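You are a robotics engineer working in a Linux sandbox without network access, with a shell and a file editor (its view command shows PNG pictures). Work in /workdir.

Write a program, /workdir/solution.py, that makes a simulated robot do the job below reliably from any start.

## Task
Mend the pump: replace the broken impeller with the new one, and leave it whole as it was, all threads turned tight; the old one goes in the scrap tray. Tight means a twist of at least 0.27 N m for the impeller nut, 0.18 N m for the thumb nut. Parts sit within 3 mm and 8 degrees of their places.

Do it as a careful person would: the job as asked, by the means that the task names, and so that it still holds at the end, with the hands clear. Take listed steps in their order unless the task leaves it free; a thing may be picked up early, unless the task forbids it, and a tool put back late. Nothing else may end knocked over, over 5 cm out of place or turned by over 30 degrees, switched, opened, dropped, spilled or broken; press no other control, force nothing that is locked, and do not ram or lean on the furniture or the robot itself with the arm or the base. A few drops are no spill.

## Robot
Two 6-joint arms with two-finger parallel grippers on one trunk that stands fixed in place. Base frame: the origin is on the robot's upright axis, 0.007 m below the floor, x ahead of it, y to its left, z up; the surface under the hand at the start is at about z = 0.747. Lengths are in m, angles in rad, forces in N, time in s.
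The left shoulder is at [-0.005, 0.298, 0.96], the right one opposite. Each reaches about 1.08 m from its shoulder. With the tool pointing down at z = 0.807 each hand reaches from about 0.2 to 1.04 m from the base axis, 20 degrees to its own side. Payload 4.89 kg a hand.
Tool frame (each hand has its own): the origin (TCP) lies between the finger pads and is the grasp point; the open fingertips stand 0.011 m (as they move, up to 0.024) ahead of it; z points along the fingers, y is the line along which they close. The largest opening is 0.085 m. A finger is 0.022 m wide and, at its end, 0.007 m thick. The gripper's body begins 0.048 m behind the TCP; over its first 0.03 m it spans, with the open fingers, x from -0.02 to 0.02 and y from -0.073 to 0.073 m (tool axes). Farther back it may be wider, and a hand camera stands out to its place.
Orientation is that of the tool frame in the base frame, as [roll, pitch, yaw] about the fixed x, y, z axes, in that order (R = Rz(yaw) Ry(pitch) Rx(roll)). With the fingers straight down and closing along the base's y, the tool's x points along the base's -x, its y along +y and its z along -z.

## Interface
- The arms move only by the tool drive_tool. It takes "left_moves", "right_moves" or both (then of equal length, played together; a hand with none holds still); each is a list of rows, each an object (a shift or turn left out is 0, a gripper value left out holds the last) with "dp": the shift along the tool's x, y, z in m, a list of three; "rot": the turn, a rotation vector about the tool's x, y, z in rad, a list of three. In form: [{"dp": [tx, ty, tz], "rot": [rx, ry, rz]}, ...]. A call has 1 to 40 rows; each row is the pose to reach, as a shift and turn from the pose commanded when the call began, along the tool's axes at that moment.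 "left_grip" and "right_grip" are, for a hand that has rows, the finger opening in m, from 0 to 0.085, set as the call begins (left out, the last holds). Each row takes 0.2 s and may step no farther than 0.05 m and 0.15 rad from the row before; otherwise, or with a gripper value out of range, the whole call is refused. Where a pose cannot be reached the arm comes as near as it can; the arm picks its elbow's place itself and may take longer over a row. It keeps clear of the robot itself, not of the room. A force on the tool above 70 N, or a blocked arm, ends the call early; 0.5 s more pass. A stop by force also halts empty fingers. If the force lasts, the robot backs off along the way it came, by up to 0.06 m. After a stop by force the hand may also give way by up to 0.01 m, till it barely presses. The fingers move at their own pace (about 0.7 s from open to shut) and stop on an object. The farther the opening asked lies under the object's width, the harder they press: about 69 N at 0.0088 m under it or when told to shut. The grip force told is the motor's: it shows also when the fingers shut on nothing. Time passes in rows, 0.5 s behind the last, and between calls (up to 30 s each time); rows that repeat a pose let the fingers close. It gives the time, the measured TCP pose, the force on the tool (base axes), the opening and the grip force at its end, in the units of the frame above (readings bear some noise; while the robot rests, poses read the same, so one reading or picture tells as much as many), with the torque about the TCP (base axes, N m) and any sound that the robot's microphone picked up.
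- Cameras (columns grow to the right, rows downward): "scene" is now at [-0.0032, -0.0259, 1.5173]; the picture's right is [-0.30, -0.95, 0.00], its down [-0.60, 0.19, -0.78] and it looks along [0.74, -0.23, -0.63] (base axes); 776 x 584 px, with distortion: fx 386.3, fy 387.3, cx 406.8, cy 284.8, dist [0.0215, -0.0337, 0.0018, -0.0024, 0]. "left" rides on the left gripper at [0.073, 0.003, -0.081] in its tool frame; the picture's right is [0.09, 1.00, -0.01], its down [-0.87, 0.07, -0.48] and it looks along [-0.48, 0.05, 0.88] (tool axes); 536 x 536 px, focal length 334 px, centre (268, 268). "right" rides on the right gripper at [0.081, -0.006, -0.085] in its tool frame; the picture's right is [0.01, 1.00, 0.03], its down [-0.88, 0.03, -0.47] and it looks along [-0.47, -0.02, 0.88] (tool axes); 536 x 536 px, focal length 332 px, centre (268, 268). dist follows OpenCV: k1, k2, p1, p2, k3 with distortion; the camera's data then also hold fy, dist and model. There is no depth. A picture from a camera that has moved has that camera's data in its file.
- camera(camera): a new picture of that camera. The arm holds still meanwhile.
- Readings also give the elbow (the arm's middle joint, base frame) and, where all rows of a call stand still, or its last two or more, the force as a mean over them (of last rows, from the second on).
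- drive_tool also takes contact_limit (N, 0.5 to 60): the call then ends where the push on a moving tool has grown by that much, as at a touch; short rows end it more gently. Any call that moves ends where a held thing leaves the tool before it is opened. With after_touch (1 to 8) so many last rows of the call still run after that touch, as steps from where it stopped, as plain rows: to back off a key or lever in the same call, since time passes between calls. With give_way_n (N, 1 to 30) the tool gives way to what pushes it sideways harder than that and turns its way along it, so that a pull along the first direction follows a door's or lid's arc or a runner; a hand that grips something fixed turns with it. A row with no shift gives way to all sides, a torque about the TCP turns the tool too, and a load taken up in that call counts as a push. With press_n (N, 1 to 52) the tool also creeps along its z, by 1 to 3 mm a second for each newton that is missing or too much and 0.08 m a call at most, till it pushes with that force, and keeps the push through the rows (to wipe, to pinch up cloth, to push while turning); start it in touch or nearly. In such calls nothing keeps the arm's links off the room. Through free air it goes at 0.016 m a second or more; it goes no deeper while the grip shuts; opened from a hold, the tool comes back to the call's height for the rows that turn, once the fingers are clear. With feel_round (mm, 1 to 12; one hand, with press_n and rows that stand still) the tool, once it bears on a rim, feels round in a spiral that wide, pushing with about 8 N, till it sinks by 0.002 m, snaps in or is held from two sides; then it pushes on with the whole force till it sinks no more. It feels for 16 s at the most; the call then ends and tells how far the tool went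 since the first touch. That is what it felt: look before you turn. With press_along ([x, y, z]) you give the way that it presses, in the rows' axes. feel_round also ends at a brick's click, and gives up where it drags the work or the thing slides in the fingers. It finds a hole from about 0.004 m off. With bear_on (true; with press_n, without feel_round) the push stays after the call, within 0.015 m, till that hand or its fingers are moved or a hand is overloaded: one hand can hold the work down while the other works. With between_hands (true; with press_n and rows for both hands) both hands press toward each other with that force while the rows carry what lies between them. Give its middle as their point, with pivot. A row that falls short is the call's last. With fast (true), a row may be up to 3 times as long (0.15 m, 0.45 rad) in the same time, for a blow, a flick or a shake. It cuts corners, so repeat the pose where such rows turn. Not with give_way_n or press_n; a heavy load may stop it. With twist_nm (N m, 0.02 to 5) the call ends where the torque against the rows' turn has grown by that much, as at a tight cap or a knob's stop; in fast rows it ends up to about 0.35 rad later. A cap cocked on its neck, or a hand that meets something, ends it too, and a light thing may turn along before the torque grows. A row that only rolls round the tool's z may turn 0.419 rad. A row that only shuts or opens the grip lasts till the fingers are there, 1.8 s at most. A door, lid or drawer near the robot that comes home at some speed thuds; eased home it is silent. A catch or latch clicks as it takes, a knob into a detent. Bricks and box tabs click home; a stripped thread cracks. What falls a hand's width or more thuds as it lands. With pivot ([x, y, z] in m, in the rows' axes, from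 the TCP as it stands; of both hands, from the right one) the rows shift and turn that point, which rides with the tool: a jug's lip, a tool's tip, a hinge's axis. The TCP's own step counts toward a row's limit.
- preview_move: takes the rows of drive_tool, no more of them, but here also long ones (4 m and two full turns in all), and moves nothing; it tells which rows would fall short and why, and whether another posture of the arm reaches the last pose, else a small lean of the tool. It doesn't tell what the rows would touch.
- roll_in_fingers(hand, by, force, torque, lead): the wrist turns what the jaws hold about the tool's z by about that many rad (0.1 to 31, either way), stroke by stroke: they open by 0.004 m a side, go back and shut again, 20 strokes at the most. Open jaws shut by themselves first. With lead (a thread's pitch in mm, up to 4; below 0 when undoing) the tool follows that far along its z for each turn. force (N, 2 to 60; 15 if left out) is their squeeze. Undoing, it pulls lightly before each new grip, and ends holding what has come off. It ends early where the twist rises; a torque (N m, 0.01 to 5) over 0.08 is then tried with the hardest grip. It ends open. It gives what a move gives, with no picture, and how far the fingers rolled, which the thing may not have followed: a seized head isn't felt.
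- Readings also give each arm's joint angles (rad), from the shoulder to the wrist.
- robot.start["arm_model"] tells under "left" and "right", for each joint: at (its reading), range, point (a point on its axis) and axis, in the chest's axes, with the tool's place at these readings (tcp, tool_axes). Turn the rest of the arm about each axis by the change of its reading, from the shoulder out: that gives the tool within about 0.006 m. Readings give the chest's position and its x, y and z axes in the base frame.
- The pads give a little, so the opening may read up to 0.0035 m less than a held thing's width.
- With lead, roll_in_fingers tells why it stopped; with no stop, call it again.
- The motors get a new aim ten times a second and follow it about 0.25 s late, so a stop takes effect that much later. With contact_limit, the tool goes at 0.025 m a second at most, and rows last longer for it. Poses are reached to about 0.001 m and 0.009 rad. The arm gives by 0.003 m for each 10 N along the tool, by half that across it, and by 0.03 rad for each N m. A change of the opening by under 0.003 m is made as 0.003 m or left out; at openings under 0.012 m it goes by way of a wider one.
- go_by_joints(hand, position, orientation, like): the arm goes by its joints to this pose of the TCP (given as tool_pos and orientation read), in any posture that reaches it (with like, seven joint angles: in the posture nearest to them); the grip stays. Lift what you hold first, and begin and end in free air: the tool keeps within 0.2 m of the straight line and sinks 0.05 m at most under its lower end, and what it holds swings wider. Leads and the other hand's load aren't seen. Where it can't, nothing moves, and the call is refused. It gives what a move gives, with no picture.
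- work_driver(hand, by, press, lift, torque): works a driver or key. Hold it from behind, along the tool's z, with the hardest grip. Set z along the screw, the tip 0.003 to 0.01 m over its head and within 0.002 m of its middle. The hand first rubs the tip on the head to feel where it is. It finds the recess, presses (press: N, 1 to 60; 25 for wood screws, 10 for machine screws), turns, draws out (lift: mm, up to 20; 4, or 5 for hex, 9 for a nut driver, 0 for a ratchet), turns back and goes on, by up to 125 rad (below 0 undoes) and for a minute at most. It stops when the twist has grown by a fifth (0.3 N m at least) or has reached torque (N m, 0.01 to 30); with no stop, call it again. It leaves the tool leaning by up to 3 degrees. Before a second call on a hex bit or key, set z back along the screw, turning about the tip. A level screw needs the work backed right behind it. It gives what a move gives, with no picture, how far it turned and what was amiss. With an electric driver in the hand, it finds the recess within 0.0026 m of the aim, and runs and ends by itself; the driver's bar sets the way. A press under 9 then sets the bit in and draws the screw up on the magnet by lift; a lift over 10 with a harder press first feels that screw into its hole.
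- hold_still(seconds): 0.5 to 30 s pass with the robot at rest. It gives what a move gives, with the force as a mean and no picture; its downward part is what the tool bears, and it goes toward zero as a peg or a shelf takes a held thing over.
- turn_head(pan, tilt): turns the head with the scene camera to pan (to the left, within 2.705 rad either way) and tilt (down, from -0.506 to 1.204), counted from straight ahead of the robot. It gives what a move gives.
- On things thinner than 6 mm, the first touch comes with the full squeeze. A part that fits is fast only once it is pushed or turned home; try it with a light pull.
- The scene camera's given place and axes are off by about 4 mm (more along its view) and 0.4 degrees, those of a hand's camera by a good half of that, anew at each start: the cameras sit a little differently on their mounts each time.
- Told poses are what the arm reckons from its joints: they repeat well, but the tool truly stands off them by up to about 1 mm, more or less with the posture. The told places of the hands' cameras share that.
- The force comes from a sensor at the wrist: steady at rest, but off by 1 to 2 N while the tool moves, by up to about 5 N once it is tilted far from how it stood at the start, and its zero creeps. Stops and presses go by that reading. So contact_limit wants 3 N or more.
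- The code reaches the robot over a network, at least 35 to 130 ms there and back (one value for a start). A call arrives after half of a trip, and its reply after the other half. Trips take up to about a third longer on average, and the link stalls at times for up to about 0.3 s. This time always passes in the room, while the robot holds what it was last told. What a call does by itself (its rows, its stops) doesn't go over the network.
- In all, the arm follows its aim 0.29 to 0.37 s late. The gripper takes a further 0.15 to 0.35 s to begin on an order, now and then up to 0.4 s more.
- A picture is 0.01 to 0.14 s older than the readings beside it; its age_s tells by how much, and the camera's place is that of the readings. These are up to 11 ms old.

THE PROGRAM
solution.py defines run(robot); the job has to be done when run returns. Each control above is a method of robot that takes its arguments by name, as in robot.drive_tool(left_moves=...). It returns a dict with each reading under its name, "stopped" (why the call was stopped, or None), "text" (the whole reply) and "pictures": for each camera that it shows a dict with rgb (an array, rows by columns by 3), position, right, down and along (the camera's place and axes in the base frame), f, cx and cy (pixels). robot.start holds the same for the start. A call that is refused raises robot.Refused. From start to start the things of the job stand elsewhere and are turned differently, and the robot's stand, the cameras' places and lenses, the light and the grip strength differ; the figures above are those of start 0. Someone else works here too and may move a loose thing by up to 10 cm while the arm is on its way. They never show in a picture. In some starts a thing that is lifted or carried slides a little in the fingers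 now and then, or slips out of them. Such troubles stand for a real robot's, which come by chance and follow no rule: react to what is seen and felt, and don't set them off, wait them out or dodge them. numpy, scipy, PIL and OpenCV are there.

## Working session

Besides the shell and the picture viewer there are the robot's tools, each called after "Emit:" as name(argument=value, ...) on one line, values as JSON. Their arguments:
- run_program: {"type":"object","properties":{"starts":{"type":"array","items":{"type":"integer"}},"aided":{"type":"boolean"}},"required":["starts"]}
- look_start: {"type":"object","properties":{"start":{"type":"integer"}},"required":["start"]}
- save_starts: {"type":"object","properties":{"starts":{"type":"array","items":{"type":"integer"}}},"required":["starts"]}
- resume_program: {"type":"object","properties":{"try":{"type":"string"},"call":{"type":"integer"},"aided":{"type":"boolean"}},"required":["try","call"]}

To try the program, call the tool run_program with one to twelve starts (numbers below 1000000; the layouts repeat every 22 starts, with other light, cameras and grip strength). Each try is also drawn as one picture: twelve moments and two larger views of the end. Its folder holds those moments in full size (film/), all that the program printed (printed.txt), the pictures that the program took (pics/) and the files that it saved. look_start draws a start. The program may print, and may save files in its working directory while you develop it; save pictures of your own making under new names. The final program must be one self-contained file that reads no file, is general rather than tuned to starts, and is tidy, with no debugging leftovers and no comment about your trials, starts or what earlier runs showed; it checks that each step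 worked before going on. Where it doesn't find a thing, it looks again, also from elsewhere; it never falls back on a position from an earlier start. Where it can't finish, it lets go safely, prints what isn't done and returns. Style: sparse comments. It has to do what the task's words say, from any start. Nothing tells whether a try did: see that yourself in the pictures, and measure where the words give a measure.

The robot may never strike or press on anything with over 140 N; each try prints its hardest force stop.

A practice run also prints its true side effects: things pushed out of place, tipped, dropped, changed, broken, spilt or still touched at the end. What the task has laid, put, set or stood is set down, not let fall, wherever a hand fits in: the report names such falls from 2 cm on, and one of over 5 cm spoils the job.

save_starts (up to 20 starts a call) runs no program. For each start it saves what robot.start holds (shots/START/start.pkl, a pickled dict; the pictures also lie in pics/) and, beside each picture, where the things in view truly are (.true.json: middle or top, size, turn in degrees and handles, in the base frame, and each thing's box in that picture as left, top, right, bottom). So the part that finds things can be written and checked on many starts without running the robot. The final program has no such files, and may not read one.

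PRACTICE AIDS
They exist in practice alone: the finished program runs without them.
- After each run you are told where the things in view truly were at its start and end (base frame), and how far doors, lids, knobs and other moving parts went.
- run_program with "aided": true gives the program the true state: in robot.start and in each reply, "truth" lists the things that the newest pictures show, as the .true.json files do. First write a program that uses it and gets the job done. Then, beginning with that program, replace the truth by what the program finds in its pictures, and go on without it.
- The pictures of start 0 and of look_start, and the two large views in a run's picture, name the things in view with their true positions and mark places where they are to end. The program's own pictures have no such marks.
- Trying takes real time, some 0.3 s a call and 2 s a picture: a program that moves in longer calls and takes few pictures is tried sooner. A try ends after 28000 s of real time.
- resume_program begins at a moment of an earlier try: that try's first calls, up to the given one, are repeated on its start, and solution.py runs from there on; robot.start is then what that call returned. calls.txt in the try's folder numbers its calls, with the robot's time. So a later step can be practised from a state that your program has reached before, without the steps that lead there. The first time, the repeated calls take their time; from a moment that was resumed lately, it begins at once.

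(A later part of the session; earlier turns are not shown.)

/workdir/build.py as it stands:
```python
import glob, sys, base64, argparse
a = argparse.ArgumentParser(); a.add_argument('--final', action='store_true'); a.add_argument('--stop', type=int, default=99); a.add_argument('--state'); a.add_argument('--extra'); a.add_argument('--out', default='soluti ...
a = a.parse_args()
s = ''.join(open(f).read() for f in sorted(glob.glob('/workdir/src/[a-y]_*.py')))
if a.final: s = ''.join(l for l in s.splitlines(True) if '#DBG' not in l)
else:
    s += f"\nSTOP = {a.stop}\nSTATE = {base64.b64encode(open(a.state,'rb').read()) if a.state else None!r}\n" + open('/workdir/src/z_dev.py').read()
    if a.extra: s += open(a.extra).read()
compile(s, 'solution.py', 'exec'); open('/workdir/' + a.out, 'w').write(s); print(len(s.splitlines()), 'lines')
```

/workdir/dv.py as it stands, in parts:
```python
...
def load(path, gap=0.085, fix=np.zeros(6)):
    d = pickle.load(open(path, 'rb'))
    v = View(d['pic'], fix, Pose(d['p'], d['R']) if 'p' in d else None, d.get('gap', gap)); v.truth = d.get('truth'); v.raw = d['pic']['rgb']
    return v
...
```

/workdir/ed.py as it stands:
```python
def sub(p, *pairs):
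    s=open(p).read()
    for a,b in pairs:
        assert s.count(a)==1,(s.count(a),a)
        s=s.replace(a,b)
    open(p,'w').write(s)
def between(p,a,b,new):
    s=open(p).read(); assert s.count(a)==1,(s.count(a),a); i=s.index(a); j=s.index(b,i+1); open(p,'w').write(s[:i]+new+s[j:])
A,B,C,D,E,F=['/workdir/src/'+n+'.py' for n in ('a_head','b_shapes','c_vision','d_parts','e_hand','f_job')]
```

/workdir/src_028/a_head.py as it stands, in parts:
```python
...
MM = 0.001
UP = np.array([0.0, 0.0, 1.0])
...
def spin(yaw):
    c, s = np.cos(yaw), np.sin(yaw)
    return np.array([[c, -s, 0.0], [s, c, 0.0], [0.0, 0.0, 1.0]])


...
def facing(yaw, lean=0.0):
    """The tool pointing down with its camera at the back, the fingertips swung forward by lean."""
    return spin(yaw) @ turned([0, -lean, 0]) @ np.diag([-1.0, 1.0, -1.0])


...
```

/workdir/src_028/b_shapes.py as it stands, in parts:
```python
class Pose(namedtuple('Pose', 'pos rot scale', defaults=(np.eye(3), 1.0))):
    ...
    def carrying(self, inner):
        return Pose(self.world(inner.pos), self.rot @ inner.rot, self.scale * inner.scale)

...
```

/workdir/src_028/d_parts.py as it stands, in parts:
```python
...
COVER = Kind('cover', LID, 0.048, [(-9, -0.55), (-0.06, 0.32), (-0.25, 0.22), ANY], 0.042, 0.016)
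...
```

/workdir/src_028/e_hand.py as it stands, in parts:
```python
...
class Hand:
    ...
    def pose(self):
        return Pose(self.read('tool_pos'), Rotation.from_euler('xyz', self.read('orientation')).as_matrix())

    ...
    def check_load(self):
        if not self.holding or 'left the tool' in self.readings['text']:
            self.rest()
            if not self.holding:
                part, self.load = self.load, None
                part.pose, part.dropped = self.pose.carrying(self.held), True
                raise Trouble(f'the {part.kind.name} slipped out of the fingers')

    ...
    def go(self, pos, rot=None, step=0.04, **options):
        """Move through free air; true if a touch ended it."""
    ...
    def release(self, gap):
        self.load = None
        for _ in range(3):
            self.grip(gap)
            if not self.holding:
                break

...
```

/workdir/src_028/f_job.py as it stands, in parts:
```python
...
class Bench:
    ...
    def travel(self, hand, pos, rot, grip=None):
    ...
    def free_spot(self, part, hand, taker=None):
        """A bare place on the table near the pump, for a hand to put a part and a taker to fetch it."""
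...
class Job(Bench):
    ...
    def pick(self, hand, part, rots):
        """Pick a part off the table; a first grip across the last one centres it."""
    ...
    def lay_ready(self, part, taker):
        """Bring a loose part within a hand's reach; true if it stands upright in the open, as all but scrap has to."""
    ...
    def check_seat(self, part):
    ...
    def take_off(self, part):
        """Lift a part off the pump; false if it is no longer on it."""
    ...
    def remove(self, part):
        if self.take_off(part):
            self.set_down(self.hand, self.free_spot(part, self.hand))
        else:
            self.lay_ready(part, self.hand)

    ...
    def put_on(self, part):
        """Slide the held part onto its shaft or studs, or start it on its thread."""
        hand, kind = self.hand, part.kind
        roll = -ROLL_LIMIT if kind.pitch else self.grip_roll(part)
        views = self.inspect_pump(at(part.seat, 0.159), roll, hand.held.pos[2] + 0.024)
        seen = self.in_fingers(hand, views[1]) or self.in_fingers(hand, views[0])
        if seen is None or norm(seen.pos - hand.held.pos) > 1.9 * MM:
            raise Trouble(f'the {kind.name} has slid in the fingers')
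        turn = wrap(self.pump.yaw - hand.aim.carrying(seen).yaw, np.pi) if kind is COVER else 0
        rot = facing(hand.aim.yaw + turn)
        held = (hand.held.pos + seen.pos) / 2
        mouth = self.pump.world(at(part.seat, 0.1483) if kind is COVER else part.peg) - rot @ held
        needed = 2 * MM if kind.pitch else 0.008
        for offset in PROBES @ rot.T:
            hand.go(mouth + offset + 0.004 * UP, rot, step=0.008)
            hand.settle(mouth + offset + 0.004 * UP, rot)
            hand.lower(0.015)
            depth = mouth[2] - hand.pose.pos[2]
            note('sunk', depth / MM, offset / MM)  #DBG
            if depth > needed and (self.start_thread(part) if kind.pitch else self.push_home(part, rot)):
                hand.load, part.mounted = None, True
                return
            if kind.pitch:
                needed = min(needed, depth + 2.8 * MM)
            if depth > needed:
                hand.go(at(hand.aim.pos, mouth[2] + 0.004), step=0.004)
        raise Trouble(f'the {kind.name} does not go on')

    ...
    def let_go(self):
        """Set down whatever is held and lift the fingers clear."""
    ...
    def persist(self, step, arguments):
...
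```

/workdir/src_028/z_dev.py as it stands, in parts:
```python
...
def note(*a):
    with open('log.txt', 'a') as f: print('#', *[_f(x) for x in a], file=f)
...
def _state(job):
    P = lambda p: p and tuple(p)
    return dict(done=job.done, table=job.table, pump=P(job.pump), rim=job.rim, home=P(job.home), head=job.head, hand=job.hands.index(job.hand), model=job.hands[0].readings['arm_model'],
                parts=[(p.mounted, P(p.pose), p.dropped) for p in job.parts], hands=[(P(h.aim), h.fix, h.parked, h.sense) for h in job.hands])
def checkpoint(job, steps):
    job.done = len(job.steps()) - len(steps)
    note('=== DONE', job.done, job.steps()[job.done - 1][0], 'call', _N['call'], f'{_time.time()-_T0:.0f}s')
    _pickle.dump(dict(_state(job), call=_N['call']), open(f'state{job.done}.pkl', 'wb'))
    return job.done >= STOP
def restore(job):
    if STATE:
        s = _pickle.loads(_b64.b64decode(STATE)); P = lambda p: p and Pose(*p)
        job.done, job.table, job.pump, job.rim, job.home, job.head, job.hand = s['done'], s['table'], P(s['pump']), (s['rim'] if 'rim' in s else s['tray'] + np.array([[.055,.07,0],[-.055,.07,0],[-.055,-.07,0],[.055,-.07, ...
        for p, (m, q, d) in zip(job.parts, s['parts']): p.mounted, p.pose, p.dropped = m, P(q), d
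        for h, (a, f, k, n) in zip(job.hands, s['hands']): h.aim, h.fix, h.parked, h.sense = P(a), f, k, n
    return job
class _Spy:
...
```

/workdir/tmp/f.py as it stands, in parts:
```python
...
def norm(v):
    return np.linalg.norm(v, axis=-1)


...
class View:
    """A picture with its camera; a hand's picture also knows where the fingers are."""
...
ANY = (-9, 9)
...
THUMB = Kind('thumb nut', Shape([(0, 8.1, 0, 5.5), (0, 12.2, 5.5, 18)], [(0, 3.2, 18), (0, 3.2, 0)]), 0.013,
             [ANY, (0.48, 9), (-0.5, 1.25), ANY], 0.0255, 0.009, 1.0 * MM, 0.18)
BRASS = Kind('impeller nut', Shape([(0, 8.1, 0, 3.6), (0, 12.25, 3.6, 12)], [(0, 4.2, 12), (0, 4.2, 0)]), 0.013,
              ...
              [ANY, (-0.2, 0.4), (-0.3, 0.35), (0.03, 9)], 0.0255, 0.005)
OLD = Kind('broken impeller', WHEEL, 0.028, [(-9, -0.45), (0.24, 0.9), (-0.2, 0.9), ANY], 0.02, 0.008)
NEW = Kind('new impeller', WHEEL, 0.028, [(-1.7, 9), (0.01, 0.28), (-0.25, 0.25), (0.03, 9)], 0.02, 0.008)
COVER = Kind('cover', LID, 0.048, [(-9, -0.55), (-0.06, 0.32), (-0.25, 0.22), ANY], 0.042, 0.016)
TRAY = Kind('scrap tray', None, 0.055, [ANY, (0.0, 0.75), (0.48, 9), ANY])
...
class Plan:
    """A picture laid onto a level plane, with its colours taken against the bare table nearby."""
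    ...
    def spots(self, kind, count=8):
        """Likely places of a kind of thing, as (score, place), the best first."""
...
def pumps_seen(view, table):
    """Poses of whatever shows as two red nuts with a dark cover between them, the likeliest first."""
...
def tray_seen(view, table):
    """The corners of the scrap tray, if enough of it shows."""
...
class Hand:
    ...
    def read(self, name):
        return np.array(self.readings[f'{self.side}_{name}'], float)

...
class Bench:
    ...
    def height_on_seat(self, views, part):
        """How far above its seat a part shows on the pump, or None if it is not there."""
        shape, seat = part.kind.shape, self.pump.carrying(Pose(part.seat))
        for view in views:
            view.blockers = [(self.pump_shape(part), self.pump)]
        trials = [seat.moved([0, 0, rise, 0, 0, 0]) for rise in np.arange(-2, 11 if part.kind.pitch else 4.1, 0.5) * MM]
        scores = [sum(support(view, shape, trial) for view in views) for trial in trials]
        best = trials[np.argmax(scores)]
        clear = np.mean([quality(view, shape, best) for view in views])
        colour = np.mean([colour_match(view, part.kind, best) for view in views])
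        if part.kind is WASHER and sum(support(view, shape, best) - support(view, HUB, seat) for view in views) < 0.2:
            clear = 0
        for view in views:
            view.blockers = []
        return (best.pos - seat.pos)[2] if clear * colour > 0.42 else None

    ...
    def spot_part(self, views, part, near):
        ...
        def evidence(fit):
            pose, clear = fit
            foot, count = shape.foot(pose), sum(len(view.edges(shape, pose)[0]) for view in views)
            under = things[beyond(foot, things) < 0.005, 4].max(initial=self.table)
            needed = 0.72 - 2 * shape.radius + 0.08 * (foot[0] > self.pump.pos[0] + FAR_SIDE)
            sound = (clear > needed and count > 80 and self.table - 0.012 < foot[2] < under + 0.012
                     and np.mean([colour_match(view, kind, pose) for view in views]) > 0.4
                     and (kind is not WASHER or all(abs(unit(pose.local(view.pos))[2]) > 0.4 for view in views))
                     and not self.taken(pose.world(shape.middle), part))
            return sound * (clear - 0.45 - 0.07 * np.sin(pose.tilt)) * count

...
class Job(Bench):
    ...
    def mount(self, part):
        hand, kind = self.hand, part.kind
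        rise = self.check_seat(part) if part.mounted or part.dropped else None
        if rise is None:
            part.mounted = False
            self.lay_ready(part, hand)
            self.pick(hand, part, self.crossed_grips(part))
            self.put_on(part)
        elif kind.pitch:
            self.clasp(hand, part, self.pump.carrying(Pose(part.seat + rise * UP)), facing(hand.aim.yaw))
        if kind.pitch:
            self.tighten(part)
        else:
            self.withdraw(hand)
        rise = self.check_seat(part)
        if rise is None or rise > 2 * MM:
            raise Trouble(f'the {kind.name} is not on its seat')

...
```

Emit:
save_starts(starts=[200,201,202,203,204,205,206,207,208,209,210,211,212,213,214,215,216,217,218,219])

```text
shots/200: start.pkl, pics/000_scene.true.json, pics/000_right.true.json, pics/000_left.true.json
shots/201: start.pkl, pics/000_scene.true.json, pics/000_right.true.json, pics/000_left.true.json
shots/202: start.pkl, pics/000_scene.true.json, pics/000_right.true.json, pics/000_left.true.json
shots/203: start.pkl, pics/000_scene.true.json, pics/000_right.true.json, pics/000_left.true.json
shots/204: start.pkl, pics/000_scene.true.json, pics/000_right.true.json, pics/000_left.true.json
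shots/205: start.pkl, pics/000_scene.true.json, pics/000_right.true.json, pics/000_left.true.json
shots/206: start.pkl, pics/000_scene.true.json, pics/000_right.true.json, pics/000_left.true.json
shots/207: start.pkl, pics/000_scene.true.json, pics/000_right.true.json, pics/000_left.true.json
shots/208: start.pkl, pics/000_scene.true.json, pics/000_right.true.json, pics/000_left.true.json
shots/209: start.pkl, pics/000_scene.true.json, pics/000_right.true.json, pics/000_left.true.json
shots/210: start.pkl, pics/000_scene.true.json, pics/000_right.true.json, pics/000_left.true.json
shots/211: start.pkl, pics/000_scene.true.json, pics/000_right.true.json, pics/000_left.true.json
shots/212: start.pkl, pics/000_scene.true.json, pics/000_right.true.json, pics/000_left.true.json
shots/213: start.pkl, pics/000_scene.true.json, pics/000_right.true.json, pics/000_left.true.json
shots/214: start.pkl, pics/000_scene.true.json, pics/000_right.true.json, pics/000_left.true.json
shots/215: start.pkl, pics/000_scene.true.json, pics/000_right.true.json, pics/000_left.true.json
shots/216: start.pkl, pics/000_scene.true.json, pics/000_right.true.json, pics/000_left.true.json
shots/217: start.pkl, pics/000_scene.true.json, pics/000_right.true.json, pics/000_left.true.json
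shots/218: start.pkl, pics/000_scene.true.json, pics/000_right.true.json, pics/000_left.true.json
shots/219: start.pkl, pics/000_scene.true.json, pics/000_right.true.json, pics/000_left.true.json
```

Emit:
save_starts(starts=[220,221,222,223,224,225,226,227,228,229,230,231,232,233,234,235,236,237,238,239])

```text
shots/220: start.pkl, pics/000_scene.true.json, pics/000_right.true.json, pics/000_left.true.json
shots/221: start.pkl, pics/000_scene.true.json, pics/000_right.true.json, pics/000_left.true.json
shots/222: start.pkl, pics/000_scene.true.json, pics/000_right.true.json, pics/000_left.true.json
shots/223: start.pkl, pics/000_scene.true.json, pics/000_right.true.json, pics/000_left.true.json
shots/224: start.pkl, pics/000_scene.true.json, pics/000_right.true.json, pics/000_left.true.json
shots/225: start.pkl, pics/000_scene.true.json, pics/000_right.true.json, pics/000_left.true.json
shots/226: start.pkl, pics/000_scene.true.json, pics/000_right.true.json, pics/000_left.true.json
shots/227: start.pkl, pics/000_scene.true.json, pics/000_right.true.json, pics/000_left.true.json
shots/228: start.pkl, pics/000_scene.true.json, pics/000_right.true.json, pics/000_left.true.json
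shots/229: start.pkl, pics/000_scene.true.json, pics/000_right.true.json, pics/000_left.true.json
shots/230: start.pkl, pics/000_scene.true.json, pics/000_right.true.json, pics/000_left.true.json
shots/231: start.pkl, pics/000_scene.true.json, pics/000_right.true.json, pics/000_left.true.json
shots/232: start.pkl, pics/000_scene.true.json, pics/000_right.true.json, pics/000_left.true.json
shots/233: start.pkl, pics/000_scene.true.json, pics/000_right.true.json, pics/000_left.true.json
shots/234: start.pkl, pics/000_scene.true.json, pics/000_right.true.json, pics/000_left.true.json
shots/235: start.pkl, pics/000_scene.true.json, pics/000_right.true.json, pics/000_left.true.json
shots/236: start.pkl, pics/000_scene.true.json, pics/000_right.true.json, pics/000_left.true.json
shots/237: start.pkl, pics/000_scene.true.json, pics/000_right.true.json, pics/000_left.true.json
shots/238: start.pkl, pics/000_scene.true.json, pics/000_right.true.json, pics/000_left.true.json
shots/239: start.pkl, pics/000_scene.true.json, pics/000_right.true.json, pics/000_left.true.json
```

Emit:
save_starts(starts=[240,241,242,243,244,245,246,247,248,249,250,251,252,253,254,255,256,257,258,259])

```text
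shots/240: start.pkl, pics/000_scene.true.json, pics/000_right.true.json, pics/000_left.true.json
shots/241: start.pkl, pics/000_scene.true.json, pics/000_right.true.json, pics/000_left.true.json
shots/242: start.pkl, pics/000_scene.true.json, pics/000_right.true.json, pics/000_left.true.json
shots/243: start.pkl, pics/000_scene.true.json, pics/000_right.true.json, pics/000_left.true.json
shots/244: start.pkl, pics/000_scene.true.json, pics/000_right.true.json, pics/000_left.true.json
shots/245: start.pkl, pics/000_scene.true.json, pics/000_right.true.json, pics/000_left.true.json
shots/246: start.pkl, pics/000_scene.true.json, pics/000_right.true.json, pics/000_left.true.json
shots/247: start.pkl, pics/000_scene.true.json, pics/000_right.true.json, pics/000_left.true.json
shots/248: start.pkl, pics/000_scene.true.json, pics/000_right.true.json, pics/000_left.true.json
shots/249: start.pkl, pics/000_scene.true.json, pics/000_right.true.json, pics/000_left.true.json
shots/250: start.pkl, pics/000_scene.true.json, pics/000_right.true.json, pics/000_left.true.json
shots/251: start.pkl, pics/000_scene.true.json, pics/000_right.true.json, pics/000_left.true.json
shots/252: start.pkl, pics/000_scene.true.json, pics/000_right.true.json, pics/000_left.true.json
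shots/253: start.pkl, pics/000_scene.true.json, pics/000_right.true.json, pics/000_left.true.json
shots/254: start.pkl, pics/000_scene.true.json, pics/000_right.true.json, pics/000_left.true.json
shots/255: start.pkl, pics/000_scene.true.json, pics/000_right.true.json, pics/000_left.true.json
shots/256: start.pkl, pics/000_scene.true.json, pics/000_right.true.json, pics/000_left.true.json
shots/257: start.pkl, pics/000_scene.true.json, pics/000_right.true.json, pics/000_left.true.json
shots/258: start.pkl, pics/000_scene.true.json, pics/000_right.true.json, pics/000_left.true.json
shots/259: start.pkl, pics/000_scene.true.json, pics/000_right.true.json, pics/000_left.true.json
```

```bash
cd /workdir && cat > t21.py <<'E'
import pickle,glob,json,sys
from multiprocessing import Pool
exec(open(sys.argv[1]).read())
def one(d):
    cv2.setNumThreads(1)
    S=pickle.load(open(d+'/start.pkl','rb')); T={}
    for f in glob.glob(f'{d}/pics/*scene*.true.json'):
        j=json.load(open(f)); j=j['things'] if isinstance(j,dict) and 'things' in j else j
        for t in j: T.setdefault(t['name'],[]).append(t)
    v=View(S['pictures']['scene']); P=pumps_seen(v,0.745); msg=[]
    if 'intake cover' in T and len(T.get('thumb nut',[]))==2:
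        e=[norm((p.pos-T['intake cover'][0]['centre'])[:2]) for p in P]
        if not e or e[0]>0.03: msg.append(f'pump {np.round(e,2)}')
    elif P and ('intake cover' not in T or norm((P[0].pos-T['intake cover'][0]['centre'])[:2])>0.03): msg.append(f'hidden but found {P[0].pos.round(2)}')
    if 'scrap' in T:
        r=tray_seen(v,0.745); e=None if r is None else norm((r.mean(0)-T['scrap'][0]['top'])[:2])
        if e is None or e>0.03: msg.append(f'tray {e}')
    if 'new impeller' in T:
        c=np.array(T['new impeller'][0]['centre']); s=[p for _,p in Plan(v,c[2]).spots(NEW,20)]; k=[i for i,p in enumerate(s) if norm((p-c)[:2])<0.04]
        if not k or k[0]>1: msg.append(f'new rank {k}')
    return f'{d[6:]}({int(d[6:])%22}): '+'; '.join(msg) if msg else ''
if __name__=='__main__': print(*[m for m in Pool(4).map(one,sorted(glob.glob('shots/*'),key=lambda d:(int(d[6:])%22,int(d[6:])))) if m],sep=' | ')
E
python3 t21.py tmp/f.py; python3 - <<'E'
from ed import *
sub(D,("[ANY, (0.48, 9), (-0.5, 1.25), ANY]","[ANY, (0.48, 9), (-0.5, 1.55), ANY]"),
("[(-9, -0.45), (0.24, 0.9), (-0.2, 0.9), ANY]","[(-9, -0.32), (0.22, 0.9), (-0.2, 0.95), ANY]"),
("[(-1.7, 9), (0.01, 0.28), (-0.25, 0.25), (0.03, 9)]","[(-1.7, 9), (0.01, 0.32), (-0.25, 0.28), (0.03, 9)]"),
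("[(-9, -0.55), (-0.06, 0.32)","[(-9, -0.48), (-0.06, 0.32)"))
sub(F,("if clear * colour > 0.42 else None","if clear > 0.42 and colour > 0.3 else None"),
("for view in views]) > 0.4\n","for view in views]) > 0.3\n"),
("""        if rise is None:
            part.mounted = False
""","""        if rise is None:
            part.mounted, part.dropped = False, part.mounted or part.dropped
"""))
E
python3 build.py --final --out tmp/f.py; echo; python3 t21.py tmp/f.py
```

```text
44(0): tray None
1522 lines

44(0): tray None
```

```bash
cd /workdir && for f in runs/02[02478]_*/printed.txt; do h=$(grep Hitch $f | sed 's/Hitch: the //; s/ out of the fingers//; s/ in the fingers//' | tr '\n' ' ' | cut -c1-200); [ -n "$h" ] && echo "${f:5:12} $h"; done; cat dr.py | head -30
```

```text
020_start0/p thumb nut slipped. 
020_start2/p impeller nut does not get tight. impeller nut does not get tight. impeller nut does not get tight. fingers missed the thumb nut. 
020_start25/ fingers missed the cover. 
022_start26/ fingers landed on the new impeller. 
022_start27/ washer slipped. 
022_start28/ fingers missed the new impeller. washer has slid. washer slipped. washer is not on its seat. washer is not on its seat. washer is not on its seat. 
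022_start29/ impeller nut slipped. impeller nut has slid. impeller nut has slid. impeller nut slipped. impeller nut has slid. 
022_start31/ washer slipped. 
022_start34/ thumb nut slipped. impeller nut slipped. washer slipped. impeller nut does not get tight. impeller nut does not get tight. impeller nut does not get tight. impeller nut does not get tight. impeller nu
022_start35/ Hitch: there is no free place on the table. impeller nut slipped. impeller nut does not get tight. impeller nut does not get tight. impeller nut does not get tight. impeller nut does not get tight. 
022_start36/ impeller nut does not get tight. impeller nut does not get tight. impeller nut does not get tight. impeller nut does not get tight. impeller nut does not get tight. 
024_start28/ new impeller slipped. washer has slid. 
024_start29/ impeller nut has slid. impeller nut slipped. 
024_start36/ broken impeller slipped. 
027_start42/ left arm fell short. left arm fell short. left arm fell short. left arm fell short. left arm fell short. 
027_start45/ broken impeller slipped. broken impeller slipped. broken impeller is nowhere to be seen. broken impeller is nowhere to be seen. broken impeller is nowhere to be seen. 
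027_start47/ fingers missed the new impeller. 
027_start49/ washer has slid. 
027_start61/ fingers missed the broken impeller. broken impeller slipped. 
027_start62/ fingers missed the washer. 
027_start63/ cover slipped. pump does not show clearly. pump does not show clearly. washer slipped. washer slipped. 
028_start55/ thumb nut is not on its seat. thumb nut is nowhere to be seen. thumb nut is nowhere to be seen. thumb nut is nowhere to be seen. thumb nut is nowhere to be seen. 
028_start57/ cover slipped. cover slipped. 
028_start58/ thumb nut has slid. 
import sys,re,glob,pickle,numpy as np
for d in sorted(glob.glob('/workdir/runs/'+sys.argv[1])):
    print('==',d[14:]); on=len(sys.argv)>2; call=0; out=''
    for l in open(d+'/log.txt'):
        l=l.strip(); m=re.match(r'(\d+) \d+s',l) or re.match(r'# view (\d+)',l)
        if m: call=int(m[1])
        if l.startswith('# @@ DROP'): on=True; print(out); out=l[10:]+':'
        if not on: continue
        if l.startswith('#   cand'):
            m=re.match(r'#   cand (.*?) (\[\[.*?\]\]) (\[.*?\])',l); f=eval(m[2])[0]; foot=np.array(eval(m[3]))
            T=[t for c in (call,call-2) for p in glob.glob(f'{d}/v{c:04d}.pkl') for t in pickle.load(open(p,'rb'))['truth'] or [] if m[1] in t['name']]
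            t=min(T,key=lambda t:np.linalg.norm(np.array(t['centre'][:2])*1000-foot[:2])) if T else None
            out+=f" {call}[{f[0]},{f[1]},{f[2]}"+(f"|{t['tilt']},{np.linalg.norm(np.array(t['centre'][:2])*1000-foot[:2]):.0f},{foot[2]-1000*t['foot_top_z'][0]:.0f}]" if t else "]")
        elif l.startswith('# way'): out+=' way(%.1f,%.1f,%.2f,%.2f)'%tuple(map(float,l.split()[2:6]))
        elif l.startswith('# HITCH'): out+=f' <{call} {l[8:]}>'
        elif l.startswith('# @@ READY'): out+=f' READY'
        elif 'thud' in l: out+=f' thud{call}'
        elif 'leant' in l or 'hardest' in l:
            if l[2:] not in out: out+=f' ({call} {l[2:]})'
    print(out)
```

```bash
cd /workdir && cat > x6.py <<'E'

def _drop(job, part, where, rot):
    hand = job.hand
    if part.mounted: job.take_off(part)
    else: job.lay_ready(part, hand); job.pick(hand, part, [facing(0) if part.kind is not COVER else facing(part.pose.yaw)])
    job.travel(hand, where() , rot)
    part.pose, part.dropped = hand.pose.carrying(hand.held), True
    hand.release(hand.gap + 0.02); hand.go(hand.aim.pos + 0.03 * UP)
def _true(part):
    return [(t['centre'], t['tilt']) for t in _LAST.get('truth') or [] if part.kind.name in t['name']]
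def run(robot):
  try:
    job = restore(Job(_Spy(robot)))
    steps = job.steps()[getattr(job, 'done', 0):]
    while len(job.steps()) - len(steps) < 6 and job.persist(*steps[0][1:]):
        steps.pop(0); checkpoint(job, steps)
    rng = np.random.default_rng(int(job.table * 1e7))
    def ready(part):
        if job.check_seat(part) is not None: job.remove(part)
        job.lay_ready(part, job.hand)
    side = facing(1.5 * np.sign(job.hand.shoulder[1]), -1.1)
    over = lambda r: (lambda: job.pump.pos + spin(rng.uniform(1.5, 4.8)) @ [r * rng.uniform(0.85, 1.15), 0, 0.21])
    loose = lambda: facing(rng.uniform(-1, 1), rng.uniform(0, 0.1))
    S = [(job.old, lambda: job.free_spot(job.cover, job.hand) + 0.075 * UP, side, job.scrap),
         (job.new, over(0.055), loose(), job.mount),
         (job.washer, over(0.07), loose(), ready), (job.nut, over(0.055), loose(), ready),
         (job.washer, over(0.04), loose(), job.mount), (job.nut, over(0.025), loose(), job.mount),
         (job.cover, lambda: over(rng.choice([0.012, 0.13]))() + 0.03 * UP, facing(job.pump.yaw), job.mount),
         (job.thumbs[0], over(0.04), loose(), ready)]
    for part, where, rot, then in S:
        note('@@ DROP', part.kind.name, _N['call'])
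        if not job.persist(_drop, (job, part, where, rot)): break
        note('@@ let go', _N['call'], (job.hand.aim.pos - job.pump.pos) / MM)
        _pickle.dump(dict(_state(job), call=_N['call']), open(f'drop{_N["call"]}.pkl', 'wb'))
        for k in range(3):
            try:
                then(part); note('@@ READY', _N['call'], _true(part)); break
            except (Trouble, robot.Refused) as t:
                note('HITCH', str(t)); job.let_go()
                if 'nowhere' in str(t): return
        else: return
  except Exception:
    note(_tb.format_exc()); raise
E
python3 build.py --extra x6.py
```

```text
1648 lines
```

Emit:
run_program(starts=[66,68,70,71,72,73,74,75], aided=true)

```text
start 66: the program ran to its end; ended at 775 s after 445 calls; force stops 0; side effects: none; picture: runs/032_start66/film.png
truly, at the start (base frame, m): spare sump pump middle [0.795, -0.295, 0.826], turned -104.0 degrees; new impeller middle [0.74, -0.519, 0.758], turned -9.0 degrees; intake cover middle [0.785, -0.293, 0.886], turned -104.0 degrees; thumb nut middle [0.8, -0.233, 0.896], turned 110.0 degrees; thumb nut middle [0.77, -0.353, 0.894], turned -104.0 degrees; scrap top [0.921, -0.007, 0.751], turned -109.0 degrees
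truly, at the end (base frame, m): spare sump pump middle [0.794, -0.297, 0.826], turned -102.0 degrees; new impeller middle [0.784, -0.295, 0.88], turned -32.0 degrees; impeller washer middle [0.905, -0.395, 0.748], turned 13.0 degrees; intake cover middle [0.549, -0.425, 0.773], turned -109.0 degrees; impeller nut middle [0.655, -0.392, 0.753], turned -101.0 degrees; thumb nut middle [0.576, -0.293, 0.756], turned 134.0 degrees; thumb nut middle [0.501, -0.296, 0.756], turned -98.0 degrees; broken impeller middle [0.922, -0.008, 0.762], turned -127.0 degrees; scrap top [0.921, -0.007, 0.751], turned -109.0 degrees; sump pump leaflet middle [0.966, -0.644, 0.878], turned -100.0 degrees; scrap tray middle [0.921, -0.007, 0.759], turned -109.0 degrees

start 68: the program ran to its end; ended at 1033 s after 568 calls; force stops 0; side effects: none; picture: runs/032_start68/film.png
truly, at the start (base frame, m): spare sump pump middle [0.743, 0.101, 0.809], turned -86.0 degrees; new impeller middle [0.79, -0.145, 0.742], turned 96.0 degrees; intake cover middle [0.733, 0.1, 0.867], turned -86.0 degrees; thumb nut middle [0.729, 0.161, 0.875], turned -86.0 degrees; thumb nut middle [0.737, 0.04, 0.875], turned -86.0 degrees; scrap top [0.773, 0.405, 0.735], turned -108.0 degrees
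truly, at the end (base frame, m): spare sump pump middle [0.747, 0.099, 0.809], turned -80.0 degrees; new impeller middle [0.737, 0.098, 0.862], turned -47.0 degrees; impeller washer middle [0.724, 0.139, 0.845], turned 159.0 degrees; intake cover middle [0.558, 0.25, 0.757], turned -80.0 degrees; impeller nut middle [0.463, 0.059, 0.737], turned -46.0 degrees; thumb nut middle [0.525, 0.101, 0.74], turned -75.0 degrees; thumb nut middle [0.468, 0.148, 0.74], turned -65.0 degrees; sump pump leaflet middle [1.001, -0.13, 0.854], turned -75.0 degrees

start 70: the program ran to its end; ended at 846 s after 483 calls; force stops 0; side effects: sp washer on the floor; picture: runs/032_start70/film.png
truly, at the start (base frame, m): spare sump pump middle [0.72, -0.238, 0.812], turned -102.0 degrees; new impeller middle [0.71, -0.455, 0.749], turned 166.0 degrees; intake cover middle [0.711, -0.236, 0.867], turned -102.0 degrees; impeller nut middle [0.711, -0.236, 0.881], turned 48.0 degrees; thumb nut middle [0.723, -0.18, 0.876], turned -169.0 degrees; thumb nut middle [0.699, -0.292, 0.875], turned -102.0 degrees; scrap top [0.825, -0.015, 0.742], turned -133.0 degrees; scrap tray middle [0.825, -0.015, 0.751], turned -133.0 degrees
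truly, at the end (base frame, m): spare sump pump middle [0.718, -0.24, 0.812], turned -105.0 degrees; new impeller middle [0.709, -0.237, 0.862], turned 67.0 degrees; intake cover middle [0.461, -0.384, 0.763], turned -109.0 degrees; impeller nut middle [0.427, -0.252, 0.744], turned 39.0 degrees; thumb nut middle [0.5, -0.237, 0.747], turned -163.0 degrees; thumb nut middle [0.543, -0.288, 0.747], turned -58.0 degrees; broken impeller middle [0.828, -0.014, 0.753], turned -116.0 degrees; scrap top [0.825, -0.015, 0.742], turned -133.0 degrees; sump pump leaflet middle [0.935, -0.551, 0.867], turned -116.0 degrees

start 71: the program ran to its end; ended at 1401 s after 864 calls; force stops 0; side effects: none; picture: runs/032_start71/film.png
truly, at the start (base frame, m): spare sump pump middle [0.779, -0.019, 0.817], turned -88.0 degrees; new impeller middle [0.787, -0.249, 0.753], turned 6.0 degrees; intake cover middle [0.769, -0.019, 0.874], turned -88.0 degrees; thumb nut middle [0.767, 0.04, 0.882], turned 151.0 degrees; thumb nut middle [0.771, -0.078, 0.882], turned -88.0 degrees; scrap top [0.813, 0.284, 0.746], turned -106.0 degrees; scrap tray middle [0.813, 0.284, 0.755], turned -106.0 degrees
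truly, at the end (base frame, m): spare sump pump middle [0.778, -0.02, 0.817], turned -87.0 degrees; impeller washer middle [0.615, 0.034, 0.744], turned -119.0 degrees; intake cover middle [0.593, -0.162, 0.767], turned -91.0 degrees; impeller nut middle [0.499, 0.022, 0.748], turned -4.0 degrees; thumb nut middle [0.561, -0.02, 0.751], turned 156.0 degrees; thumb nut middle [0.5, -0.062, 0.751], turned -73.0 degrees; broken impeller middle [0.814, 0.284, 0.757], turned -140.0 degrees; scrap top [0.813, 0.284, 0.746], turned -106.0 degrees; scrap tray middle [0.813, 0.284, 0.755], turned -106.0 degrees

start 72: the program ran to its end; ended at 884 s after 518 calls; force stops 0; side effects: the hand isn't clear of sp body; picture: runs/032_start72/film.png
truly, at the start (base frame, m): spare sump pump middle [0.759, -0.121, 0.819], turned -100.0 degrees; new impeller middle [0.719, -0.348, 0.756], turned -6.0 degrees; intake cover middle [0.75, -0.12, 0.875], turned -100.0 degrees; impeller nut middle [0.75, -0.12, 0.888], turned -100.0 degrees; thumb nut middle [0.761, -0.063, 0.884], turned 95.0 degrees; thumb nut middle [0.74, -0.176, 0.884], turned 120.0 degrees; scrap top [0.844, 0.173, 0.75], turned -93.0 degrees; sump pump leaflet middle [0.911, -0.403, 0.877], turned -102.0 degrees
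truly, at the end (base frame, m):

start 73: the program ran to its end; ended at 2193 s after 1171 calls; force stops 0; side effects: none; picture: runs/032_start73/film.png
truly, at the start (base frame, m): spare sump pump middle [0.786, -0.183, 0.809], turned -100.0 degrees; new impeller middle [0.746, -0.41, 0.743], turned -6.0 degrees; intake cover middle [0.776, -0.182, 0.867], turned -100.0 degrees; thumb nut middle [0.787, -0.122, 0.876], turned 133.0 degrees; thumb nut middle [0.766, -0.241, 0.877], turned 8.0 degrees; scrap top [0.863, 0.076, 0.737], turned -120.0 degrees; scrap tray middle [0.863, 0.076, 0.746], turned -120.0 degrees
truly, at the end (base frame, m): spare sump pump middle [0.8, -0.205, 0.809], turned -97.0 degrees; new impeller middle [0.79, -0.205, 0.862], turned 17.0 degrees; impeller washer middle [0.79, -0.204, 0.874], turned -136.0 degrees; intake cover middle [0.732, -0.091, 0.765], turned -121.0 degrees; impeller nut middle [0.79, -0.204, 0.881], turned -133.0 degrees; thumb nut middle [0.566, -0.182, 0.741], turned 112.0 degrees; thumb nut middle [0.621, -0.252, 0.741], turned 89.0 degrees; broken impeller middle [0.865, 0.076, 0.747], turned 130.0 degrees; scrap top [0.863, 0.076, 0.737], turned -120.0 degrees; sump pump leaflet middle [0.957, -0.447, 0.862], turned -94.0 degrees; scrap tray middle [0.863, 0.076, 0.746], turned -120.0 degrees
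Hitch: the thumb nut slipped out of the fingers.
Hitch: the thumb nut slipped out of the fingers.
Hitch: the broken impeller slipped out of the fingers.
Hitch: the fingers missed the washer.
Hitch: the cover slipped out of the fingers.
Hitch: the cover slipped out of the fingers.

start 74: the program ran to its end; ended at 1060 s after 602 calls; force stops 0; side effects: sp washer on the floor; picture: runs/032_start74/film.png
truly, at the start (base frame, m): spare sump pump middle [0.669, -0.182, 0.816], turned -103.0 degrees; new impeller middle [0.652, -0.403, 0.751], turned 59.0 degrees; intake cover middle [0.659, -0.18, 0.873], turned -103.0 degrees; impeller nut middle [0.659, -0.18, 0.888], turned -47.0 degrees; thumb nut middle [0.672, -0.122, 0.882], turned 141.0 degrees; thumb nut middle [0.646, -0.238, 0.882], turned -113.0 degrees; scrap top [0.801, 0.092, 0.745], turned -91.0 degrees; sump pump leaflet middle [0.862, -0.494, 0.865], turned -89.0 degrees
truly, at the end (base frame, m):

start 75: the program ran to its end; ended at 1562 s after 810 calls; force stops 0; side effects: none; picture: runs/032_start75/film.png
truly, at the start (base frame, m): spare sump pump middle [0.773, -0.12, 0.808], turned -97.0 degrees; new impeller middle [0.746, -0.349, 0.744], turned -7.0 degrees; intake cover middle [0.764, -0.119, 0.865], turned -97.0 degrees; impeller nut middle [0.764, -0.119, 0.879], turned -24.0 degrees; thumb nut middle [0.771, -0.061, 0.873], turned 82.0 degrees; thumb nut middle [0.757, -0.177, 0.873], turned -97.0 degrees; scrap top [0.876, 0.178, 0.738], turned -69.0 degrees
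truly, at the end (base frame, m): spare sump pump middle [0.774, -0.123, 0.808], turned -99.0 degrees; new impeller middle [0.765, -0.121, 0.859], turned -168.0 degrees; intake cover middle [0.737, -0.127, 0.879], turned -93.0 degrees; thumb nut middle [0.555, -0.121, 0.742], turned 93.0 degrees; thumb nut middle [0.609, -0.171, 0.742], turned -105.0 degrees; broken impeller middle [0.878, 0.175, 0.748], turned -147.0 degrees; scrap top [0.876, 0.178, 0.738], turned -69.0 degrees; sump pump leaflet middle [1.006, -0.432, 0.866], turned -79.0 degrees
```

```bash
cd /workdir && python3 dr.py '032_*' | cut -c1-900
```

```text
== 032_start66

broken impeller 252: 281[0,93,220|0,1,-4] 286[0,90,209|0,1,-0] READY
new impeller 308: 316[0,83,174|0,1,3] 321[0,87,195|0,0,-1] thud329 339[6,96,206|5,1,-4] 344[5,88,195|5,1,0] READY
washer 375: 380[0,96,98|0,1,-0] thud390 400[3,92,91|180,2,3] 405[1,97,100|180,1,-2] way(0.0,0.0,0.00,0.00) <410 the fingers landed on the washer> 422[0,99,104|180,0,-1] way(0.0,0.0,0.00,0.00) <427 the fingers landed on the washer> 439[0,98,102|180,0,-1] way(0.0,0.0,0.00,0.00) <444 the fingers landed on the washer>
== 032_start68

broken impeller 250: 282[0,95,233|0,1,0] 287[0,88,200|0,1,1] READY
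new impeller 306: 314[0,86,194|0,2,1] 320[0,88,196|0,2,-4] way(0.0,0.0,0.00,0.00) 344[0,83,173|0,1,1] thud355 365[0,82,121|3,2,4] 370[4,84,175|3,1,1] READY
washer 402: 407[0,89,83|0,1,1] thud415 425[169,95,92|180,2,3] 430[1,93,92|180,1,1] READY
impeller nut 430: 436[0,98,107|0,2,2] 452[89,88,100|90,1,5] 457[90,83,87|90,1,5] way(1.9,-0.1,-0.25,0.50) 479[16,100,101|0,3,-4] 484[1,100,110|0,1,0] READY
washer 484: 490[0,93,92|180,1,2] 507[80,48,0|168,241,-118] 511[0,70,25|168,75,-98] 516[87,28,0|168,105,-132] 526[53,30,0|168,60,-109] 534[61,31,0|168,120,-63] 539[16,45,0|168,194,-106] 544[118,53,0|168,71,-81] 548[110,28,0|168,91,-73] 552[0,70,48|168,107,-108] 557[76,51,0|168,202,-106] 562[0,76,28|168,64,-103] 567[14,30,0|168,90,-84] <567 the washer is nowhere to be seen>
== 032_start70

broken impeller 256: 284[1,93,221|0,1,-1] 289[0,88,200|0,1,1] READY
new impeller 307: 315[0,84,182|0,1,-1] 320[0,82,171|0,0,0] 340[7,92,204|6,1,0] 345[7,82,157|6,1,1] way(0.0,0.0,0.12,0.12) 362[0,82,172|0,0,1] READY
washer 396: 401[0,94,95|0,0,0] thud411 thud412 421[45,39,0|0,1238,739] 425[117,45,0|0,1231,759] 432[88,48,0] 440[168,48,0] 444[36,64,0] 452[159,53,0] 456[44,31,0] 461[135,39,0] 466[27,46,0] 471[66,46,0] 475[163,72,0] 479[84,47,0] 483[90,60,0] <483 the washer is nowhere to be seen>
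== 032_start71

broken impeller 242: 275[0,94,227|0,2,3] 280[0,93,221|0,2,2] READY
new impeller 300: 308[0,95,231|0,1,2] 313[0,86,188|0,0,0] thud320 330[0,87,176|0,1,0] 335[0,85,185|0,1,0] READY
washer 370: 375[0,98,103|0,1,-0] thud382 392[0,98,103] 397[0,92,91] way(9.3,0.8,0.00,0.00) 410[0,95,91] 416[0,94,95] way(8.2,0.8,0.00,0.00) 429[0,96,75] 435[0,94,95] way(7.7,0.8,0.00,0.00) 448[0,98,94] 454[0,93,93] way(7.3,0.8,0.00,0.00) 467[0,97,83] 473[0,93,94] way(6.7,0.8,0.00,0.00) 486[0,98,85|180,1,-1] 492[0,94,95|180,1,-1] way(5.8,0.8,0.00,0.00) 505[0,97,79|180,1,0] 511[0,96,99|180,1,-1] way(5.0,0.8,0.00,0.00) 524[0,95,74|180,0,-1] 530[0,97,101|180,1,-1] way(4.9,0.8,0.00,0.00) <537 the washer cannot be stood within reach> 550[0,94,75] 556[0,92,91] way(4.6,0.8,0.00,0.00) 569[0,95,77] 575[0,96,99] way(4.2,0.8,0.00,0.00) 588[0,97,78] 594[0,96,99] way(3.8,0.8,0.00,0.00) 607[0,95,77|180,1,-0] 613[0,98,103|180,1,-0] way(3.5,0.8,0.00,0.00) 626[0,95,75|180,0,-0] 632[0,98,104|180,0,-1] way(3.4,0.8,0.00,0.00) 645[0,97,77|180,1,0] 651[0,97,99|180,1,1] way(3.0,0.8,0.00,0.00) 664[0,95,77|180,0,
== 032_start72

broken impeller 260: 293[0,92,218|0,0,0] 298[0,90,207|0,1,1] READY
new impeller 318: 326[0,89,206|0,0,-1] 331[0,87,194|0,1,-2] 351[0,90,211|0,2,-4] 356[0,84,178|0,1,-2] READY
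washer 386: 391[0,94,95|0,0,-0] thud401 411[0,98,103|0,1,4] 416[177,99,102|0,1,-2] way(0.0,0.3,0.00,0.00) 435[0,92,90|0,1,0] READY
impeller nut 435: 441[0,97,106|0,0,-1] thud451 460[170,94,141] 465[172,90,133] way(7.1,0.1,0.25,-1.00) <470 the fingers landed on the impeller nut> 480[169,96,144] 485[177,89,131] way(6.6,0.2,0.50,-1.00) <493 the fingers landed on the impeller nut> 504[170,96,146] 509[176,93,141] way(6.5,0.3,0.50,-1.00) <517 the fingers landed on the impeller nut>
== 032_start73

broken impeller 377: thud395 <395 the broken impeller slipped out of the fingers> 403[0,95,99|0,1,0] 408[0,92,217|0,0,-0] 435[0,94,225|0,1,-1] 440[0,94,227|0,1,-0] way(0.0,0.0,0.00,0.00) 462[0,86,186|0,1,-2] READY
new impeller 482: 490[0,84,181|0,1,0] 495[0,84,180|0,1,-1] thud503 513[106,40,0|180,183,-21] 517[40,67,32|180,188,83] 522[109,18,0|180,446,3] 530[179,93,143|180,0,0] 535[178,87,118|180,0,-1] way(2.0,0.1,0.50,-1.00) 559[178,98,158] 564[179,87,119] way(2.0,-0.5,-1.00,0.50) 584[146,85,125|145,1,14] 588[148,71,76|145,0,13] way(1.5,-0.0,0.50,-1.00) 609[1,89,205|0,2,-1] 614[1,83,175|0,1,-2] READY
washer 653: 658[0,91,88|0,0,-1] <662 the fingers missed the washer> 667[0,95,95|0,0,-1] 673[0,87,80|0,0,0] thud680 690[0,100,105|180,1,0] 695[0,89,86|180,1,-2] way(4.2,0.0,0.00,0.00) 709[0,96,99|180,1,-0] way(0.0,0.0,0.00,0.00) 731[0,92,90|180,1,-1] READY
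impeller nut 731: 737[0,97,105|0,1,1] thud744 753[8,100,103|0,2,-0] 758[0,98,107|0,1,1] way(0.2,-1.3,0.38,0.38) 782[0,100,110|0,0,0] READY
washer 782: 788[0,96,98|180,1,0] 808[0,100,101|0,1,-0] 813[2,90,85|0,0,-1] way(1.8,-1.0,0.00,0.00) 827[0,91,88|0,1,-0] READY
impeller nut 859: 864[0,98,107|0,0,0] 881[178,86,107|179,1,-2] 886[176,83,114|179,1,-0] way(3.5,-0.5,0.50,-1.00) 907[90,91,94|90,2,2] 912[92,90,91|90,1,2] way(0.7,-0.8,0.38,-1.00) 933[16,100,101|0,2,-2] 938[0,99,108|0,1,1] READY
cover 1008: 1013[0,79,388|0,1,-1] thud1022 <1022 the cover slipped out of the fingers> 1027[0,88,502|0,2,-1] 1031[1,80,408|0,1,-1] thud1037 <1037 the cover slipped out of the fingers> 1042[0,86,491|0,2,-2] 1046[0,77,371|0,1,-1] 1065[118,40,0|132,14,41] 1069[76,30,0|132,6,47] 1077[16,40,0|132,14,45] 1082[45,0,0|132,391,31] 1086[45,0,0|132,368,42] 1094[132,23,0|132,16,41] 1099[45,0,0|132,388,41] 1103[45,0,0|132,383,38] 1107[45,0,0|132,321,46] 1116[155,58,63|132,10,34] 1121[136,24,0|132,14,43] 1126[15,29,0|132,486,58] 1131[45,31,0|132,3,39] 1135[0,58,149|132,16,40] 1140[45,0,0|132,15,36] 1145[132,63,86|132,5,36] 1150[46,21,0|132,32,34] 1155[147,62,39|132,13,29] 1160[18,34,0|132,18,39] 1165[0,60,70|132,151,37] 1170[91,28,0|132,9,38] <1170 the cover is nowhere to be seen>
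== 032_start74

broken impeller 222: 254[0,94,227|0,2,7] 259[0,95,231|0,2,8] READY
new impeller 279: 287[0,93,221|0,1,-1] 292[0,90,207|0,1,0] thud302 312[1,88,194|0,1,1] 317[0,85,186|0,1,1] READY
washer 347: 352[0,98,102|0,1,-0] thud359 369[0,100,106|0,1,0] 374[0,94,94|0,1,-1] way(10.6,0.0,0.00,0.00) 388[0,97,99|0,1,0] way(0.0,0.0,0.00,0.00) 410[0,95,95|0,0,0] READY
impeller nut 410: 416[0,100,111|0,0,-2] thud426 436[178,89,124|180,1,-0] 441[178,90,134|180,1,-0] way(2.1,0.3,0.50,-1.00) 465[90,95,113|90,1,2] 470[89,96,114|90,1,3] way(0.7,-1.2,0.38,-1.00) 491[16,100,102|0,2,-2] 496[0,100,111|0,1,-1] READY
washer 496: 501[0,92,90|0,1,1] thud509 thud510 519[0,72,26] 524[130,71,25] 529[106,60,0] 533[0,77,34] 538[121,40,0] 548[42,52,0] 556[146,22,0] 560[89,51,0] 564[65,58,0] 569[151,48,0] 574[175,48,0] 579[76,75,33] 584[75,25,0] 588[109,59,0] 592[91,75,0] 596[0,74,27] 601[31,23,0] <601 the washer is nowhere to be seen>
== 032_start75

broken impeller 251: 281[1,94,227|0,1,2] 286[0,94,225|0,1,0] READY
new impeller 303: 311[0,87,197|0,1,-0] 316[0,83,175|0,1,-0] thud323 333[1,90,205|0,1,-2] 338[0,80,162|0,0,0] way(0.0,0.0,0.00,0.00) 360[0,85,185|0,0,-1] READY
washer 389: 394[0,98,102|0,1,0] thud401 411[0,95,97|0,1,-1] 416[0,91,89|0,2,-3] way(8.6,-0.3,0.00,0.00) 428[0,94,95|0,1,1] way(0.0,0.0,0.00,0.00) 450[0,88,84|0,1,1] READY
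impeller nut 450: 456[0,100,110|0,1,-1] thud466 476[1,98,107|0,2,1] 481[1,97,104|0,1,-1] READY
washer 481: 487[4,86,78|0,0,-2] 504[0,96,98|180,1,-0] 509[179,96,98|180,1,0] READY
impeller nut 537: 542[0,95,101|0,1,-0] 559[117,52,0|0,551,-2] 563[134,78,57|0,433,10] 569[135,35,0|0,551,-2] 577[20,96,93|0,2,-3] 582[0,96,102|0,0,-1] way(0.8,0.5,0.00,0.00) 600[0,98,107|0,0,-0] READY
cover 675: 680[0,74,339|0,1,-2] 721[73,29,0|26,78,-85] 725[105,34,0|26,89,-107] 733[43,32,0|26,489,-97] 738[31,26,0|26,92,-96] 743[45,0,0|26,542,-93] 752[72,34,0|26,477,-91] 757[120,24,0|26,91,-98] 762[45,0,0|26,378,-83] 770[30,34,0|26,488,-119] 775[75,30,0|26,93,-94] 780[75,31,0|26,521,-86] 785[29,27,0|26,69,-80] 789[60,42,0|26,115,-106] 793[19,71,266|26,6,12] 797[14,30,0|26,80,-81] 801[75,34,0|26,20,-92] 805[105,58,19|26,14,-11] 810[16,26,0|26,98,-104] <810 the cover is nowhere to be seen>
```

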